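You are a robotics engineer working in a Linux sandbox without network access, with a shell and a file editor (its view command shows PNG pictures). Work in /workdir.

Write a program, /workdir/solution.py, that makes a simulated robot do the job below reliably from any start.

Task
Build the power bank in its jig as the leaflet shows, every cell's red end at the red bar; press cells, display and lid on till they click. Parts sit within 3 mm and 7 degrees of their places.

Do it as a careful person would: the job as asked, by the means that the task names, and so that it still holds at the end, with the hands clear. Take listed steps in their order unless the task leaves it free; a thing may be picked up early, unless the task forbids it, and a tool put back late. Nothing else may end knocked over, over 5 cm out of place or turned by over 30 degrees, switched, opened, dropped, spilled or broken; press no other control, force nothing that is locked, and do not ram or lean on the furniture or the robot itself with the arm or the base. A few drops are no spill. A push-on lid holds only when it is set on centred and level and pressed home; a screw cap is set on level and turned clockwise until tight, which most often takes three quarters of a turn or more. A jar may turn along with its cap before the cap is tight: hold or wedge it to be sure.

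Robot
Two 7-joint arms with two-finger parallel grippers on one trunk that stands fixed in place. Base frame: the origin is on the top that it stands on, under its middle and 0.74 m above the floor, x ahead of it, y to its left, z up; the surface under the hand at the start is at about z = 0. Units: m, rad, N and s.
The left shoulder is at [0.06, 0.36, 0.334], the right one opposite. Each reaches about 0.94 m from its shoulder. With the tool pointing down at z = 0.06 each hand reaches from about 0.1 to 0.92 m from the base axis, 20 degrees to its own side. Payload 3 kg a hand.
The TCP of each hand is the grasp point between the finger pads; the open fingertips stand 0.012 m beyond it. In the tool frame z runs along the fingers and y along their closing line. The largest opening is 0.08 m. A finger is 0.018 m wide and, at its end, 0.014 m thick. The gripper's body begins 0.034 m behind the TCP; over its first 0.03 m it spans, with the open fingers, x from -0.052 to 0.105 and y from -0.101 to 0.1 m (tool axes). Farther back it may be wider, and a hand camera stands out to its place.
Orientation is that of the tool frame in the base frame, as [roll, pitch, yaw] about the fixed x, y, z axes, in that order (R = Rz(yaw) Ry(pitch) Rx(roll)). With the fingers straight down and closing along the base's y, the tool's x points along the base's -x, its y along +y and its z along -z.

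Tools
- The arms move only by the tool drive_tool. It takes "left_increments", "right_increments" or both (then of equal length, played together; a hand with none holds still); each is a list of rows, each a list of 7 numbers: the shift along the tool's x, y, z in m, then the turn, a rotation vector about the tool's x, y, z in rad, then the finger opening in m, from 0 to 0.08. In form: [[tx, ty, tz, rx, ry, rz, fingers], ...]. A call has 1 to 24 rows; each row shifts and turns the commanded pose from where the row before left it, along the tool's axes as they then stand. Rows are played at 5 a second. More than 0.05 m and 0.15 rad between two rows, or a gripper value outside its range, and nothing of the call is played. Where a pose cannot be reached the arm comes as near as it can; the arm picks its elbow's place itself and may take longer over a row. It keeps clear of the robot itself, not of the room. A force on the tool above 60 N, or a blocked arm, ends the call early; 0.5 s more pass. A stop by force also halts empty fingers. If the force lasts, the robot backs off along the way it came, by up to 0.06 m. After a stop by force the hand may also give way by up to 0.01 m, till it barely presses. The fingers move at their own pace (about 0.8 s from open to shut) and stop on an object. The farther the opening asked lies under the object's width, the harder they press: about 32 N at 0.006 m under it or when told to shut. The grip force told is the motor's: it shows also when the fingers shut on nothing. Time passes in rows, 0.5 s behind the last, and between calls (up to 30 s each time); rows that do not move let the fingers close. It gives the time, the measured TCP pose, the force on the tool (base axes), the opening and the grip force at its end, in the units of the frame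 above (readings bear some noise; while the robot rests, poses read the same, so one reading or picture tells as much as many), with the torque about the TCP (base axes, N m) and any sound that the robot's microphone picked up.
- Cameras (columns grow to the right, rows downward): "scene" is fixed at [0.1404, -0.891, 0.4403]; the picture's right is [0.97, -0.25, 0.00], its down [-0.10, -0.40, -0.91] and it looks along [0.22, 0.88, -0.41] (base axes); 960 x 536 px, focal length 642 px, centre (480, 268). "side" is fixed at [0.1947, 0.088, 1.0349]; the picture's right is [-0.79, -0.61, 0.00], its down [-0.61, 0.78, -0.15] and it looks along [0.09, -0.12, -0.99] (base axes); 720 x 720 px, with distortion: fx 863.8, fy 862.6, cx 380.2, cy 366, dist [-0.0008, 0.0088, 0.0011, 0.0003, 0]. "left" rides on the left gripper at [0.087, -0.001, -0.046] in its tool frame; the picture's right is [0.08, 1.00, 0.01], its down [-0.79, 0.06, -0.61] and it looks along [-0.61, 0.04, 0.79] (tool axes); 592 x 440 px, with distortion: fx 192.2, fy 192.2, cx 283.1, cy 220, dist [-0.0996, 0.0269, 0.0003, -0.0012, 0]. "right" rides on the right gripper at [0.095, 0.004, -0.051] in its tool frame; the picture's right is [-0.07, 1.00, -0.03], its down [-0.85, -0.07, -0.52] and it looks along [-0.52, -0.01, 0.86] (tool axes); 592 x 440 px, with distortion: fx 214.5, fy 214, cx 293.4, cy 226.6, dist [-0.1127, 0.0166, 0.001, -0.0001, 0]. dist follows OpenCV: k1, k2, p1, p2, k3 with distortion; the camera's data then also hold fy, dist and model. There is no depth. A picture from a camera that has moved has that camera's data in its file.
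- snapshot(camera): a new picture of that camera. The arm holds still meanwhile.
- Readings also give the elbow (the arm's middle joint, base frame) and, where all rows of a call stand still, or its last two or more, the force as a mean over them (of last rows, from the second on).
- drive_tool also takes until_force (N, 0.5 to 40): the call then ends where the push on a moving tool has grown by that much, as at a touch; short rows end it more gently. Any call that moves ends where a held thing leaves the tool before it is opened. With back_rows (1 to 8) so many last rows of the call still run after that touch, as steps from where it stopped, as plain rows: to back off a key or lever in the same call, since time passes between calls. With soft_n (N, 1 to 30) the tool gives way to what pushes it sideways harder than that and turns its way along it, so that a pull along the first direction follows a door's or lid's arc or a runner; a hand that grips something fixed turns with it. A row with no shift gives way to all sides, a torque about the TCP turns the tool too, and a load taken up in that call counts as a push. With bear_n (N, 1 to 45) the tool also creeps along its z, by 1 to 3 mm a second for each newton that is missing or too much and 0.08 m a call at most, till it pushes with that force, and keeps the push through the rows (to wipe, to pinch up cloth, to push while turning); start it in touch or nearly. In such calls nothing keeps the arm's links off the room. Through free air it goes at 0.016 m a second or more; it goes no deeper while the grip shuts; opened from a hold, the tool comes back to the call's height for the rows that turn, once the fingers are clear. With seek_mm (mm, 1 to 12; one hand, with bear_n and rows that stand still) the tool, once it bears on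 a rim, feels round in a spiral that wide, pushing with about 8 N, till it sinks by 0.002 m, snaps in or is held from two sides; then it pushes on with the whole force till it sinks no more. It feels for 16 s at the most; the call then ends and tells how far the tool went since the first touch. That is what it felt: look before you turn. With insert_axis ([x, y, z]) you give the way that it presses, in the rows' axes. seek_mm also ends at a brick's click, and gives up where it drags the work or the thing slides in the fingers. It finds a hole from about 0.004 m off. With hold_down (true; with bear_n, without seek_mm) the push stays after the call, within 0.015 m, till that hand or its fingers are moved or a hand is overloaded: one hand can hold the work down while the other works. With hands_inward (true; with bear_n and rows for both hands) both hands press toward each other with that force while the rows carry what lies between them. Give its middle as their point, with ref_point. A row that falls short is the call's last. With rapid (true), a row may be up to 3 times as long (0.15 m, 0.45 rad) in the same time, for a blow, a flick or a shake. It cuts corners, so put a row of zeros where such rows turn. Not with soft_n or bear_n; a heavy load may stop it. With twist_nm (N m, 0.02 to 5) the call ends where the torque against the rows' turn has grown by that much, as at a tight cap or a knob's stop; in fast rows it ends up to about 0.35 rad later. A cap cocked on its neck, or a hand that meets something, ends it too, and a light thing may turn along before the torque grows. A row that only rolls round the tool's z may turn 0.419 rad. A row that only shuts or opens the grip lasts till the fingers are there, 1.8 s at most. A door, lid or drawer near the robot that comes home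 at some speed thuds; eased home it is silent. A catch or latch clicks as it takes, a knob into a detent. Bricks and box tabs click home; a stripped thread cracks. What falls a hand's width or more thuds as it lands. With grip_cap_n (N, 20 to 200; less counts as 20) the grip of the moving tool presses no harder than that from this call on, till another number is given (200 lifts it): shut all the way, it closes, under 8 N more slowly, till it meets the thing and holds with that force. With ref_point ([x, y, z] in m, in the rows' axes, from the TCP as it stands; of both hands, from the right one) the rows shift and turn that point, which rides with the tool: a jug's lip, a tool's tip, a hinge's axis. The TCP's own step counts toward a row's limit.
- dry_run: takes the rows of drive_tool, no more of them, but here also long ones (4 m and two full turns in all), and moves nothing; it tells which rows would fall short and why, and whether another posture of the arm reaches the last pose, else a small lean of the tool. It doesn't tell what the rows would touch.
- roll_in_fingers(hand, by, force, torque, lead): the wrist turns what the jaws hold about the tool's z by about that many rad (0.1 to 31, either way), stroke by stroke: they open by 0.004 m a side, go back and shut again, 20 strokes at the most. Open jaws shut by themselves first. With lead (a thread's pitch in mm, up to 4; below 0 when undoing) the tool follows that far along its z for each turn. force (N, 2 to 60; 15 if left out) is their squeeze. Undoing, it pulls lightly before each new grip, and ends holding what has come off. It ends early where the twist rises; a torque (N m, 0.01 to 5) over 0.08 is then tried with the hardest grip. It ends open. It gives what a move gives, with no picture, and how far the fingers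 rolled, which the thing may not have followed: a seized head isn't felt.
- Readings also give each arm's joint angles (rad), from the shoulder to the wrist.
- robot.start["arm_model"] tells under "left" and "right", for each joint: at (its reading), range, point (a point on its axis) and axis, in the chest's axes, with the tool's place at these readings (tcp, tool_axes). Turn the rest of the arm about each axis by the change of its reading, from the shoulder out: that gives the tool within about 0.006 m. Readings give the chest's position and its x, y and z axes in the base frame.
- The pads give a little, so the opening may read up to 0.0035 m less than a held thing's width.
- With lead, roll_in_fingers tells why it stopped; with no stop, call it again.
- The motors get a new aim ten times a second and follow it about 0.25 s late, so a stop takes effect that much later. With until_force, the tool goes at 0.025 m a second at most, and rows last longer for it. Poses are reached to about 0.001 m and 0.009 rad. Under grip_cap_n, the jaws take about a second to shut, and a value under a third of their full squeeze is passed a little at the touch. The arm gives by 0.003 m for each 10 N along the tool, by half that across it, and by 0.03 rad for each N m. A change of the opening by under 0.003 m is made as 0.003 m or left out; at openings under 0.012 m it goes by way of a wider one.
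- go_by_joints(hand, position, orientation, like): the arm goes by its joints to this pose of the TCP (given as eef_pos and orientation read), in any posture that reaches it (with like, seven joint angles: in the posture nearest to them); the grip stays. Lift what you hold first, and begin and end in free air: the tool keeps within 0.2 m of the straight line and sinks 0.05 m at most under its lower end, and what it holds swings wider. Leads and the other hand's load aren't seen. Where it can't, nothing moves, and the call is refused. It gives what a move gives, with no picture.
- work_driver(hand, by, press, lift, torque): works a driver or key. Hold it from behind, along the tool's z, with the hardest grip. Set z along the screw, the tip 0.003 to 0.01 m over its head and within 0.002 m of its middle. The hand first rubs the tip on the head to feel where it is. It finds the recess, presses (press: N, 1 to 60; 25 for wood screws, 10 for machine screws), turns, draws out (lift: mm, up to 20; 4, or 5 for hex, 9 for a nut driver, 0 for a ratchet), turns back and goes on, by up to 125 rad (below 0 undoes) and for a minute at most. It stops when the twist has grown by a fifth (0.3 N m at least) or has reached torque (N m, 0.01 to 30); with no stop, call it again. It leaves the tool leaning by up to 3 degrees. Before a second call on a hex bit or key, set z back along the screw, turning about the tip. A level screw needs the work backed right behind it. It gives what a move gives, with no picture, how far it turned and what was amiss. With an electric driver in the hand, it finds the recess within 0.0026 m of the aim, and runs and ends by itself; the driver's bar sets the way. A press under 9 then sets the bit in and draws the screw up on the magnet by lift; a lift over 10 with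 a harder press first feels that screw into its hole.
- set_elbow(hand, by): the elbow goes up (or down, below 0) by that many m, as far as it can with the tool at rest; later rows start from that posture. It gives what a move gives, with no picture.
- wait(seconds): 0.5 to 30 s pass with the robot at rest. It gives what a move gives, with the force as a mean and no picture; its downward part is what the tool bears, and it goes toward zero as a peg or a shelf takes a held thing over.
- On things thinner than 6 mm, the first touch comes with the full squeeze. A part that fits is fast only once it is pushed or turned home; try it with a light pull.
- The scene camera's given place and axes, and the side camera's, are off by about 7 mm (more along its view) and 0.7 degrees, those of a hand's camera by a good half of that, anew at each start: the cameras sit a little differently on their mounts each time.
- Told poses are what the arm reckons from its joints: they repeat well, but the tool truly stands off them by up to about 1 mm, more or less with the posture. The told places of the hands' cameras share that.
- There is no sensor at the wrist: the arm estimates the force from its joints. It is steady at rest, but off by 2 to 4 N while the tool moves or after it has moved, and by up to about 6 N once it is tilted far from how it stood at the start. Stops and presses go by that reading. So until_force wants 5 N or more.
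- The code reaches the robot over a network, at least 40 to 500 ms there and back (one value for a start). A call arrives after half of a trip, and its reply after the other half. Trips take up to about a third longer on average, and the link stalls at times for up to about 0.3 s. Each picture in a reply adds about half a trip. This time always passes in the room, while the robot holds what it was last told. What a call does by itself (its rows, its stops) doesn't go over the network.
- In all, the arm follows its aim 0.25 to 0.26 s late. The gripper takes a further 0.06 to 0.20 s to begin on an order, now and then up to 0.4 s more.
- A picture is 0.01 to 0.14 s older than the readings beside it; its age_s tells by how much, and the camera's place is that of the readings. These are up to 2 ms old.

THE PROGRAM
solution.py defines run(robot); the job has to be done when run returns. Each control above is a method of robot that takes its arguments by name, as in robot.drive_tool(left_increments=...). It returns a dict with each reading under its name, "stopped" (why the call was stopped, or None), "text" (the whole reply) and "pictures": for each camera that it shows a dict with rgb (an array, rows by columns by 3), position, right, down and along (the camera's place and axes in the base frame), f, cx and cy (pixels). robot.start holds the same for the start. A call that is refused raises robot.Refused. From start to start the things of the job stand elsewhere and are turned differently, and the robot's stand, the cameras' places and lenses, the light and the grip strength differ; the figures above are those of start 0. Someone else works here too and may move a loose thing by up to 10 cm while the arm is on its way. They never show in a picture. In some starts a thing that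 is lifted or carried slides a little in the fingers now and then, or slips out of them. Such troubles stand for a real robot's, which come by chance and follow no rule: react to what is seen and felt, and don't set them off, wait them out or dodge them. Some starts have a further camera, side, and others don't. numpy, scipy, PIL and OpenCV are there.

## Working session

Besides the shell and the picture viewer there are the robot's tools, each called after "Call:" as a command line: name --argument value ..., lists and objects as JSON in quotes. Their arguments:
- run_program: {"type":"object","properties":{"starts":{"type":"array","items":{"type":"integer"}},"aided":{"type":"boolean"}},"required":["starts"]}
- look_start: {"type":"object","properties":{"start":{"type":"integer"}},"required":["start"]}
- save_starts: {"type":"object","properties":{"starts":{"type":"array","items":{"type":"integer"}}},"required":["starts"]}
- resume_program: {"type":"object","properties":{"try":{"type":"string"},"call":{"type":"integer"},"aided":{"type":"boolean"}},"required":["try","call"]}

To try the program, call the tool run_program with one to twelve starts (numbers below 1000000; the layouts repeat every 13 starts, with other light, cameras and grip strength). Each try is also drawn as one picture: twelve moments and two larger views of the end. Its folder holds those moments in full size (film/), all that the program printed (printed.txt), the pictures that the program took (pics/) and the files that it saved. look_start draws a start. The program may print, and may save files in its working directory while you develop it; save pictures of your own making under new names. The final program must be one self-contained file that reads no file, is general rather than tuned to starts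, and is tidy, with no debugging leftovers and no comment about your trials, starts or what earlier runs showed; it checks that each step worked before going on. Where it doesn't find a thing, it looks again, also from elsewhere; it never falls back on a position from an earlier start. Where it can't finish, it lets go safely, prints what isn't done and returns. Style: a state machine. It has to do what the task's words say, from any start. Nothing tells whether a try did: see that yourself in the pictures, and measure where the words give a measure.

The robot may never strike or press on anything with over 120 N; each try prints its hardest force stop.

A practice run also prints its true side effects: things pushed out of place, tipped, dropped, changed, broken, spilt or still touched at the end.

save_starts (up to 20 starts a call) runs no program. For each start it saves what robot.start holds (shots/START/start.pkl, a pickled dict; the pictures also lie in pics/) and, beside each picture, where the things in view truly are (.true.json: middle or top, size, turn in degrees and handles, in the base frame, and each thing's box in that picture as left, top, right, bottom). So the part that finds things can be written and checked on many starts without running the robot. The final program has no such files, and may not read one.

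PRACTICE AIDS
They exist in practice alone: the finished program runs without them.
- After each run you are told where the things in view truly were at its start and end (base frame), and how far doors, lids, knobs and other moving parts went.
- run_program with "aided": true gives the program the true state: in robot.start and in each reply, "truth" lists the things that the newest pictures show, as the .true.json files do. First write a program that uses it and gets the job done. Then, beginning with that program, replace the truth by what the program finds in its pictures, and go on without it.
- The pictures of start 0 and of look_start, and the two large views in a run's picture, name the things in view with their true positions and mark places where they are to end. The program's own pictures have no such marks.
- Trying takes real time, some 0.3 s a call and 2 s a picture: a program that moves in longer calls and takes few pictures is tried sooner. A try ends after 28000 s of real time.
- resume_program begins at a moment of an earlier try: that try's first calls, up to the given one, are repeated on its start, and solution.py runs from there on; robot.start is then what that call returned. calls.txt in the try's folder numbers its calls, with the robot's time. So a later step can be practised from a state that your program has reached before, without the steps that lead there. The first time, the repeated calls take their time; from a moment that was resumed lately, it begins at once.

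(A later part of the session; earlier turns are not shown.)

View /workdir/v/a.png

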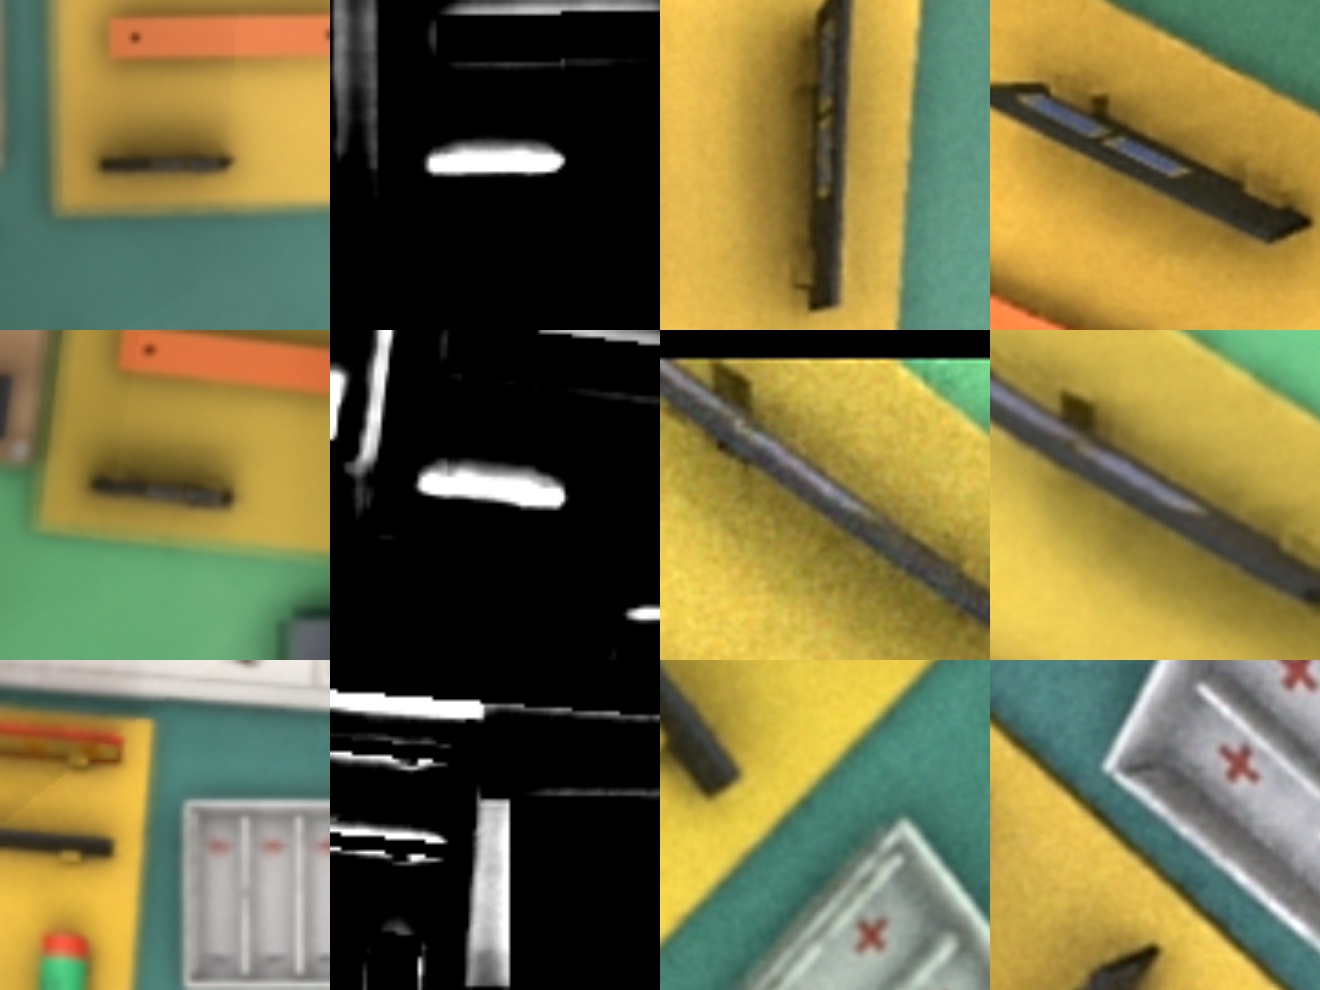

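```bash
cd /workdir && wc src/* && ls && ls dev
```

```text
   73   244  1782 src/a_head.py
  334  2145 15132 src/b_shapes.py
  390  2508 20365 src/c_vision.py
  198  1297 10390 src/d_find.py
  155   804  7295 src/e_arm.py
  239  1835 13840 src/f_bench.py
  483  2649 23947 src/g_job.py
 1872 11482 92751 total
dev
mk.sh
pics
runs
shots
solution.py
src
start0
tab.py
v
L.sh
ba0.py
ba1.py
cal004.pkl
cams004.pkl
dims.py
ed.py
hook.py
lab.py
m0.py
p1.py
prof.py
src_013
src_017
src_018
sum.py
t1.py
t10.py
t11.py
t12.py
t13.py
t14.py
t15.py
t16.py
t17.py
t18.py
t2.py
t3.py
t4.py
t5.py
t6.py
t7.py
t8.py
t9.py
tracks.pkl
vlib.py
x1.py
x2.py
x3.py
x4.py
xlib.py
```

```bash
cd /workdir && cat src/g_job.py
```

```text
# ------------------------------------------------------------------------------------------- the job

# Places of the camera for the left hand (x, y, yaw, pitch); those of the right hand mirror them.
OVERVIEW = [(370, 370, 0, 0.45), (370, 210, 0, 0.45), (370, 50, 0, 0.45), (220, 20, -0.9, 0.45),
            (200, 130, -0.6, 0.55), (300, 250, 0, 0.58), (300, 380, 0, 0.58)]
ORBIT = [(0.5, 0), (0.5, 0.5), (-0.5, 0.5), (-0.5, 0), (-1.5, 0), (-1.5, 0.5), (-2.5, 0.3), (-2.5, 0)]
CLOSE_UP = [(0, -50), (0, 50), (1, 40), (1, -30), (2, -50), (2, 50)]    # quarter turns, place along the jig
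OVERVIEW_HEIGHT = 260
HEIGHTS = (70, 140, 230, 330)   # at which a hand may cross the bench
NEAR = np.array([0.1, 0.1, 0.1, 3])     # poses whose columns differ by less count as one
# Where a part is tried in its seat, one place after another.
PECKS = [(0, 0), (0, -0.7), (0, 0.7), (0.7, 0), (-0.7, 0), (0.7, -0.7), (-0.7, 0.7), (0.7, 0.7), (-0.7, -0.7),
         (0, -1.6), (0, 1.6), (1.6, 0), (-1.6, 0)]
FIRMEST = 47    # N
PATIENCE = 22   # fresh starts and setbacks that one step may take


def squared(hold, grip, scale):
    """A part's pose in tool axes once the pads have turned it square and pushed it to the middle."""
    across = hold[:3, :3] @ grip.across
    pivot = carry(hold, scale * np.array(grip.at) + 3 * Z)
    return pose(pivot * (1, 0, 1), turn_between(across, np.sign(across[1]) * Y)) @ pose(-pivot) @ hold


def nearest_same(kind, target, to):
    """Of the poses that leave a part as it is at the target, the one that is turned least from another."""
    if kind in ("cell", "button", "reflector"):
        axis = 1 if kind == "cell" else 2
        return nudged(to, np.r_[target[:3, 3] - to[:3, 3], turn_between(to[:3, axis], target[:3, axis])])
    return min((target @ same for same in SAME.get(kind, SPINS[:1])), key=lambda T: np.linalg.norm(difference(T, to)[3:]))


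class Job:
    """The state machine: each state is a method that returns the next one."""

    def __init__(self, robot):
        self.robot = robot
        self.arms = [Arm(robot, name) for name in ("right", "left")]
        self.bench = Bench(self.arms)
        self.steps = list(STEPS)
        self.part = self.move = self.hold = self.aside = self.last_seen = None
        self.effort = self.pecks = self.presses = 0
        self.felt_home = False
        self.tried, self.looked_under = [], []

    def run(self):
        state = self.start
        while state:
            try:
                state = state()
            except (Setback, self.robot.Refused) as trouble:
                print(f"Setback: {trouble}")
                self.effort += 1
                last = state in (self.give_up, self.finish)
                state = None if last else self.recover if self.effort < PATIENCE else self.give_up

    # Getting about

    def arc(self, start, goal, height, outward):
        """Stops from one pose to another at some height: straight up and across, or out along the fingers and round."""
        legs = []
        for end in (start, goal):
            away = -end[:3, 2] if outward else Z
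            free = pose(away / away[2] * max(0, self.bench.level + HEIGHTS[0] - end[2, 3])) @ end
            ahead = np.clip(440 - backed(free, WRIST_BACK)[0, 3], 0, outward)
            legs.append([end, free, pose((ahead, 0, max(0, self.bench.level + height - free[2, 3]))) @ free])
        return legs[0][1:] + legs[1][::-1]

    def way(self, arm, goal, then=None):
        """Stops that take the hand and what it holds to a pose, clear of everything; None if there are none."""
        points = hand_points(arm.opening)
        held = self.part if self.hold is not None and arm is self.arm else None
        if held:
            points = np.r_[points, carry(self.hold, skin(held.scale * held.shape.solids, 8))]
        for outward in (0, 170, 70):
            for height in HEIGHTS:
                stops = self.arc(arm.aim, goal, height, outward)
                needed = min(8, self.bench.clearance(carry(stops[0], points), held) - 1)
                if all(self.bench.clearance(carry(T, points), held) > needed for T in arm.between(stops[0], stops[1:-1], 30, 0.25)):
                    if arm.reaches(*stops, *([] if then is None else self.arc(goal, then, HEIGHTS[0], outward))):
                        return stops
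                    break
        return None

    def go(self, goal, arm=None, **options):
        arm = arm or self.arm
        stops = self.way(arm, goal)
        if not stops:
            raise Setback(f"the {arm.name} hand has no clear way")
        arm.drive(*stops[:-1], *arm.between(stops[-2], [goal], 8)[-5:], stride=45 if self.hold is None else 30, **options)
        if np.linalg.norm(difference(arm.pose, goal) * (1, 1, 1, 100, 100, 100)) > 5 and "out of reach" not in arm.text:
            arm.aim = arm.pose
            arm.drive(goal, **options)

    def park(self, arm):
        place = tool_pose((370, 460 * arm.side, 380), -arm.side * np.pi / 2)
        if np.linalg.norm(difference(arm.aim, place)) > 5:
            self.go(place, arm)

    def use(self, arm):
        self.park(self.arms[arm is self.arms[0]])
        self.arm = arm
        if arm.twisted:
            self.go(tool_pose((400, 280 * arm.side, 330)))
            arm.untwist()

    def look_from(self, eye, yaw, pitch=0.4):
        """A picture from a place, or from as near to it as the hand gets."""
        arm = self.arm
        inward = unit((300 * X - eye) * (1, 1, 0))
        for higher, aside, turn in itertools.product((0, 50, 120), (0, 40, 80, 140), (0, 0.8, -0.8, 1.6, -1.6)):
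            tool = arm.eye_at(eye + higher * Z + aside * inward, yaw + turn, pitch)
            if arm.strain(tool) < 1 and arm.span(tool) > 215 and self.bench.clearance(carry(tool, hand_points(WIDEST))) > 8:
                if stops := self.way(arm, tool):
                    arm.drive(*stops, rest=1)
                    return arm.look()
        raise Setback("no place to look from")

    def look_round(self, place, yaw):
        """Pictures of a place from both sides."""
        side = carry(pose(turn=yaw * Z), 70 * Y)
        eyes = [np.r_[place[:2], self.bench.level + 145] + way * side for way in (1, -1)]
        return [self.look_from(eye, yaw) for eye in sorted(eyes, key=lambda eye: np.linalg.norm(eye - self.arm.aim[:3, 3]))]

    # What the states share

    @property
    def step(self):
        return self.steps[0]

    @property
    def base(self):
        return next(thing for thing in self.bench.parts if thing.kind == self.step.base)

    @property
    def seat(self):
        if self.aside is not None:
            return self.aside
        return self.base.pose @ pose(self.bench.scale * np.array(self.step.at))

    @property
    def seated_tool(self):
        """The tool's pose when the part that it holds is in its seat."""
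        return nearest_same(self.part.kind, self.seat, self.move.place @ self.hold) @ inverse(self.hold)

    @property
    def yaw(self):
        return self.arm.coordinates(self.arm.aim)[6]

    def overview(self, arm):
        """Pictures of the arm's half of the bench, from other places at each new attempt."""
        self.use(arm)
        shift = np.r_[circle(30)[5 * self.effort % 12], -40] if self.bench.jig else 0
        return [self.look_from(np.array([x, y * arm.side, OVERVIEW_HEIGHT]) + shift, yaw * arm.side, pitch)
                for x, y, yaw, pitch in OVERVIEW]

    def refit_assembly(self, views):
        """The shell has some play in the jig and takes the other parts along; the board has some of its own."""
        for thing in self.bench.built:
            if thing.kind in ("shell", "board"):
                before = thing.pose
                fit(thing, views, stiffness((0.3, 0.3, 0.01), (1e-4, 1e-4, 0.005)), others=self.bench.parts, reaches=(2, 1.5, 1.5))
                for other in self.bench.built[1:] if thing.kind == "shell" else ():
                    other.pose = thing.pose @ inverse(before) @ other.pose

    def sight(self, part, views, span):
        """Fits a resting part to fresh pictures. Tells whether they, and the newest above all, bear it out."""
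        others, expected, rated = self.bench.parts, part.pose, []
        for reach, count in ((span, 5), (3.5 * span, 10)):
            part.pose = expected
            slide(part, views, lattice((reach, count), (reach, count), (span / 2, 1), (0, 0), (0, 0), (span / 80, 1)), others)
            fit(part, views, stiffness((3, 3, 3), (0.1, 0.1, 0.1)), others=others, reaches=(3, 2, 1.5))
            part.pose = levelled(part)
            fit(part, views, stiffness((3, 3, 3), (1e-4, 1e-4, 0.1)), others=others, reaches=(1.5, 1.5))
            rated.append((min(agreement(part, some, others)[0] for some in (views, views[-1:])), part.pose))
            if rated[0][0] > 0.65:
                break
        share, part.pose = rated[-1] if rated[-1][0] > rated[0][0] + 0.1 else rated[0]
        return share > 0.4

    def off_seat(self, part):
        """How far a part's corners are from their places, sideways and upward."""
        off = part.corners() - part.at(nearest_same(part.kind, self.seat, part.pose)).corners()
        return np.linalg.norm(off[:, :2], axis=1).max(), off[:, 2].max()

    def in_seat(self, part):
        sideways, upward = self.off_seat(part)
        return sideways < 2.5 and upward < (9 if part.kind == "cell" else 3.5 if part.kind in PRESSES else 2.2)

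    def moves(self, part):
        return moves(self.bench, self.arms, part, self.seat, 0.8 if self.aside is None else 1)

    def choose_move(self):
        """Picks the best way to take the part to its seat that hasn't just gone wrong. Tells whether there is one."""
        for move in self.moves(self.part):
            if not any(move.arm is old.arm and np.allclose(move.pick / NEAR, old.pick / NEAR, atol=1) for old in self.tried):
                self.use(move.arm)
                if self.way(move.arm, move.pick, then=move.place):
                    self.move = move
                    self.tried.append(move)
                    return True
        return False

    def measure_hold(self):
        """Looks at the part in the fingers. It counts as slid where that is plain to see and it has touched too soon."""
        if not self.holding():
            raise Setback(f"the {self.part.kind} isn't in the fingers")
        view = self.arm.look()
        steady, slid = (self.part.at(view.tool @ self.hold) for _ in range(2))
        axes, lever = view.tool[:3, :3], slid.pose[:3, 3] - carry(view.tool, (TIP - 3) * Z)
        fit(steady, [view], stiffness((0.4, 0.3, 0.01), (1e-4, 1e-4, 0.01), axes), reaches=(1.5, 1.5))
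        slide(slid, [view], np.array([np.r_[np.cross(turn * axes[:, 1], lever) - (down + 2) * Z, turn * axes[:, 1]]
                                      for down, turn in lattice((6, 12), (min(0.2, 10 / slid.radius), 8))]))
        fit(slid, [view], stiffness((0.4, 0.3, 1), (1e-4, 0.03, 0.01), axes), reaches=(2, 1.5, 1.5))
        plain = agreement(slid, [view])[0] > max(agreement(steady, [view])[0] + 0.2, 0.45)
        self.part.pose = (slid if plain and self.pecks else steady).pose
        self.hold = inverse(view.tool) @ self.part.pose

    def holding(self):
        return self.hold is not None and max(0.3, self.width - 4) < self.arm.gap < self.width + 2.5

    @property
    def width(self):
        return self.part.scale * self.move.grip.width

    def let_go(self):
        arm = self.arm
        self.part.pose, self.hold = arm.pose @ self.hold, None
        arm.drive(opening=max(self.width, arm.gap) + 2 * LET_GO, rest=2)
        arm.drive(raised(arm.aim, 6), raised(arm.aim, 22), stride=6)

    def choose_aside(self):
        """Picks a free place for the part in hand. Tells whether there is one."""
        for self.aside in itertools.islice(self.bench.free_places(self.part), 8):
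            if self.way(self.arm, raised(self.seated_tool, 20)):
                return True
        self.aside = None
        return False

    def lose(self):
        """Strikes off the part in hand, which isn't where it should be."""
        self.bench.loose.remove(self.part)
        self.last_seen, self.tried = self.part.middle, []
        return Setback(f"the {self.part.kind} isn't where it was")

    # The states

    def start(self):
        for arm in self.arms:
            x, y, z = arm.aim[:3, 3]
            arm.drive(raised(arm.aim, max(0, 330 - z)), tool_pose((410, y, 340)), opening=WIDEST)
        return self.survey

    def survey(self):
        bench, views, rigs = self.bench, [], [arm.rig for arm in self.arms]
        for arm in self.arms:
            views += self.overview(arm)
            for yaw, pitch in ORBIT:
                arm.drive(arm.eye_at(310 * X, yaw * arm.side, pitch, 240), rest=1)
                views.append(arm.look())
            balance_colours(arm.rig, views)
        calibrate_by_landmarks(views, rigs)
        bench.plan = Plan(views, bench.level + 10)
        bench.find_fixtures(bench.plan)
        bench.loose = []
        bench.find_jig(bench.plan)
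        if not bench.jig:
            raise Setback("the jig isn't in sight")
        calibrate_by_edges([bench.jig], views, rigs)
        bench.measure()
        bench.find_parts(bench.plan)
        for arm in self.arms[::-1]:
            self.use(arm)
            for quarters, along in CLOSE_UP:
                tool = tool_pose(bench.jig.place((along, 0, 62)), heading(bench.jig.pose[:3, 1]) - arm.side * quarters * np.pi / 2)
                views.append(self.look_from(carry(tool, arm.rig.camera[:3, 3]), arm.coordinates(tool)[6], 0))
        calibrate_by_edges([thing for thing in bench.parts if thing.kind in ("jig", "shell", "lid", "board")], views, rigs)
        bench.measure()
        for thing in bench.parts:
            thing.pose = levelled(thing)
        return self.next_step

    def next_step(self):
        bench, self.aside, self.felt_home = self.bench, None, False
        self.effort += 1
        if not self.steps or self.effort > PATIENCE:
            return self.give_up if self.steps else self.finish
        wanted = [thing for thing in bench.loose if thing.kind == self.step.kind]
        if not wanted or self.last_seen is not None:
            return self.search
        for self.part in filter(self.in_seat, wanted):
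            if self.presses < 2:
                return self.check
        for self.part in bench.in_the_way(wanted[0].at(self.seat)):
            if self.part not in wanted:
                return self.make_room
            wanted = [self.part]
        for self.part in sorted(wanted, key=lambda thing: next((move.cost for move in self.moves(thing)), 99)):
            if self.choose_move():
                return self.approach
        return self.make_room

    def make_room(self):
        """Lays a part that is in the way or hard to grip on a free place; failing that, a thing that crowds it."""
        wanted, seat = self.part, self.seat

        def suits(thing):
            return thing.kind != self.step.kind or any(moves(self.bench, self.arms, thing, seat, 0.4))

        gaps = {thing: thing.distances(wanted.corners()).min() for thing in self.bench.loose if thing.kind in STABLE}
        for self.part in sorted(gaps, key=lambda thing: (thing is not wanted, gaps[thing])):
            for self.aside in itertools.islice(self.bench.free_places(self.part, suits), 5 * int(gaps[self.part] < 35)):
                if self.choose_move():
                    return self.approach
        self.tried, self.presses = [], 0
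        raise Setback(f"no hand gets at the {wanted.kind}")

    def search(self):
        """Looks for a missing part: where it was last seen, then all over the bench, then under what may cover it."""
        bench, place, self.last_seen = self.bench, self.last_seen, None
        if place is not None:
            self.use(max(self.arms, key=lambda arm: arm.side * place[1] + 100 * (arm is self.arm)))
            eyes = np.c_[place[:2] + circle(75)[::3], np.full(4, bench.level + 200)]
            bench.find_parts(Plan([self.look_from(eye, self.arm.easy_yaw(place)) for eye in eyes], bench.level + 10))
            return self.next_step
        bench.plan = Plan([view for arm in self.arms for view in self.overview(arm)], bench.level + 10)
        bench.loose = [thing for thing in bench.loose if agreement(thing, bench.plan.views, bench.parts)[0] > 0.25]
        bench.find_parts(bench.plan)
        if any(thing.kind == self.step.kind for thing in bench.loose):
            return self.next_step
        for self.part in bench.loose:
            if self.part.kind == "lid" and self.part not in self.looked_under:
                self.looked_under.append(self.part)
                self.last_seen = self.part.middle
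                return self.make_room
        raise Setback(f"no {self.step.kind} is in sight")

    def approach(self):
        arm, part, planned = self.arm, self.part, self.part.pose

        def confirmed_pick(span):
            expected = part.at(part.pose)
            if not self.sight(part, views, span):
                self.bench.doubted.append(expected)
                raise self.lose()
            return nearest_same(part.kind, part.pose, planned) @ inverse(planned) @ self.move.pick

        views = self.look_round(part.middle, arm.coordinates(self.move.pick)[6])
        back = part.scale * (part.shape.high[2] - self.move.grip.at[2]) + 4
        self.go(backed(confirmed_pick(4), back + 3), opening=opening_for(self.move.grip, part.scale), rest=2)
        views.append(arm.look())
        self.move = self.move._replace(pick=confirmed_pick(1))
        arm.home_in(backed(self.move.pick, back), [TIP * Z], 0.8)
        return self.grasp

    def grasp(self):
        arm, part, move = self.arm, self.part, self.move
        arm.feel(move.pick, stride=3, until_force=TOUCH + 2)
        if np.linalg.norm(difference(arm.pose, move.pick)[:3]) > 2:
            raise Setback(f"the fingers met something beside the {part.kind}")
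        arm.drive(opening=0, rest=2)
        tool = arm.look().tool
        self.hold = squared(nearest_same(part.kind, inverse(tool) @ part.pose, move.hold), move.grip, part.scale)
        if not self.holding():
            raise Setback(f"the fingers didn't close on the {part.kind}")
        arm.drive(raised(arm.aim, 16), stride=4)
        arm.clicked, self.pecks, self.presses = False, 0, 0
        return self.bring

    def bring(self):
        self.go(raised(self.seated_tool, self.step.entry + 15 if self.aside is None else 20), rest=1)
        self.measure_hold()
        return self.insert if self.aside is None else self.lay_aside

    def lay_aside(self):
        self.arm.drive(raised(self.seated_tool, 6), stride=5)
        self.arm.feel(raised(self.seated_tool, -2), stride=1, until_force=TOUCH)
        self.let_go()
        return self.next_step

    def insert(self):
        """Lowers the part till it touches. If that is too soon, it is lifted and tried a little to one side."""
        arm, part, step = self.arm, self.part, self.step
        tool = pose(self.seat[:3, :2] @ PECKS[self.pecks % len(PECKS)]) @ raised(self.seated_tool, self.move.drop)
        depth = max(step.entry * part.scale - self.move.drop, 0) + 1.5
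        over = raised(tool, depth)
        arm.home_in(over, part.at(self.hold).corners(), 0.4)
        for force in (TOUCH, 2 * TOUCH):
            arm.feel(raised(arm.aim, tool[2, 3] - force / TOUCH - arm.aim[2, 3]), stride=1.5, rest=1, until_force=force)
            left = arm.pose[2, 3] - tool[2, 3]
            if left < step.slack or left < 0.55 * depth and self.pecks > 8:
                self.let_go()
                part.pose, self.felt_home = nearest_same(part.kind, self.seat, part.pose), part.kind not in PRESSES
                return self.check if self.felt_home else self.press
            if left > 0.55 * depth:
                break
        arm.drive(raised(arm.aim, over[2, 3] - arm.aim[2, 3]), stride=3)
        self.pecks += 1
        if self.pecks % 5 == 0:
            raise Setback(f"the {part.kind} doesn't go in")
        return self.bring

    def press(self):
        arm, part = self.arm, self.part
        self.presses += 1
        firmest = FIRMEST if self.presses > 1 or part.kind == "lid" else FIRMEST / 2
        for at, gap in PRESSES[part.kind]:
            tool = min((tool_pose(carry(self.seat, part.scale * np.array(at)) + TIP * Z, heading(way * self.seat[:3, 0]))
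                        for way in (1, -1)), key=lambda tool: abs(arm.coordinates(tool)[6] - self.yaw) + 9 * (arm.strain(tool) > 1))
            arm.drive(opening=gap, rest=1)
            self.go(raised(tool, 14))
            arm.feel(raised(tool, -4), stride=2, until_force=TOUCH)
            rests_well = self.in_seat(part.at(raised(self.seat, arm.pose[2, 3] - tool[2, 3] - 1)))
            for _ in range(16 * rests_well):
                clicked = arm.clicked
                arm.drive(raised(arm.aim, -2.5), stride=1.3)
                if clicked and arm.force[2] > 10 or arm.force[2] > firmest:
                    break
            left = arm.pose[2, 3] - tool[2, 3]
            arm.drive(raised(tool, 9), raised(tool, 25), stride=7)
            if left < (1.3 if arm.clicked else 0.5 if self.presses > 1 else -np.inf):
                self.felt_home = left > -2.5
                return self.check
        raise Setback(f"the {part.kind} doesn't click home")

    def check(self):
        """Sees whether the part sits in its place. One that was felt to go home needs less proof."""
        part, bench = self.part, self.bench
        views = self.look_round((self.seat[:3, 3] + bench.jig.middle) / 2, self.yaw)
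        self.refit_assembly(views)
        part.pose = seat = nearest_same(part.kind, self.seat, part.pose)
        fit(part, views, stiffness((0.5, 0.5, 0.3), (0.01, 0.01, 0.01)), others=bench.parts, reaches=(2, 1.5, 1.5))
        if agreement(part, views, bench.parts)[0] < (0.15 if self.felt_home else 0.55):
            part.pose = raised(seat, 3)
            if not self.sight(part, views, 6):
                raise self.lose()
        if not self.in_seat(part):
            raise Setback(f"the {part.kind} sits askew")
        if part.kind in PRESSES and not self.felt_home:
            return self.press if self.presses < 2 else self.next_step
        has_play = part.kind in ("shell", "board")
        part.pose = pose((*part.pose[:2, 3], seat[2, 3]), heading(part.pose[:3, 0]) * Z) if has_play else seat
        bench.loose.remove(part)
        bench.built.append(part)
        self.steps.pop(0)
        self.effort, self.presses, self.tried = 0, 0, []
        return self.next_step

    def recover(self):
        """Gets clear after a setback and finds the state to go on from."""
        arm = self.arm
        if self.hold is not None and not self.holding():
            self.let_go()
            if self.aside is None and self.off_seat(self.part)[0] < 8:
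                return self.check
            self.lose()
        arm.drive(raised(arm.aim, 20), stride=5)
        if self.hold is None:
            return self.next_step if self.bench.loose or self.bench.built else self.survey
        if self.aside is None:
            self.refit_assembly(self.look_round(self.bench.jig.middle, self.yaw))
            if self.pecks > len(PECKS) and self.part.kind in STABLE:
                self.choose_aside()
        return self.bring

    def give_up(self):
        print("Not done:", ", ".join(step.kind for step in self.steps))
        if self.holding():
            if self.choose_aside():
                self.go(raised(self.seated_tool, 20))
            self.arm.feel(raised(self.arm.aim, self.bench.level + TIP - self.arm.aim[2, 3]), stride=1.5, until_force=TOUCH)
            self.let_go()
        return self.finish

    def finish(self):
        self.park(self.arm)


def run(robot):
    Job(robot).run()
```

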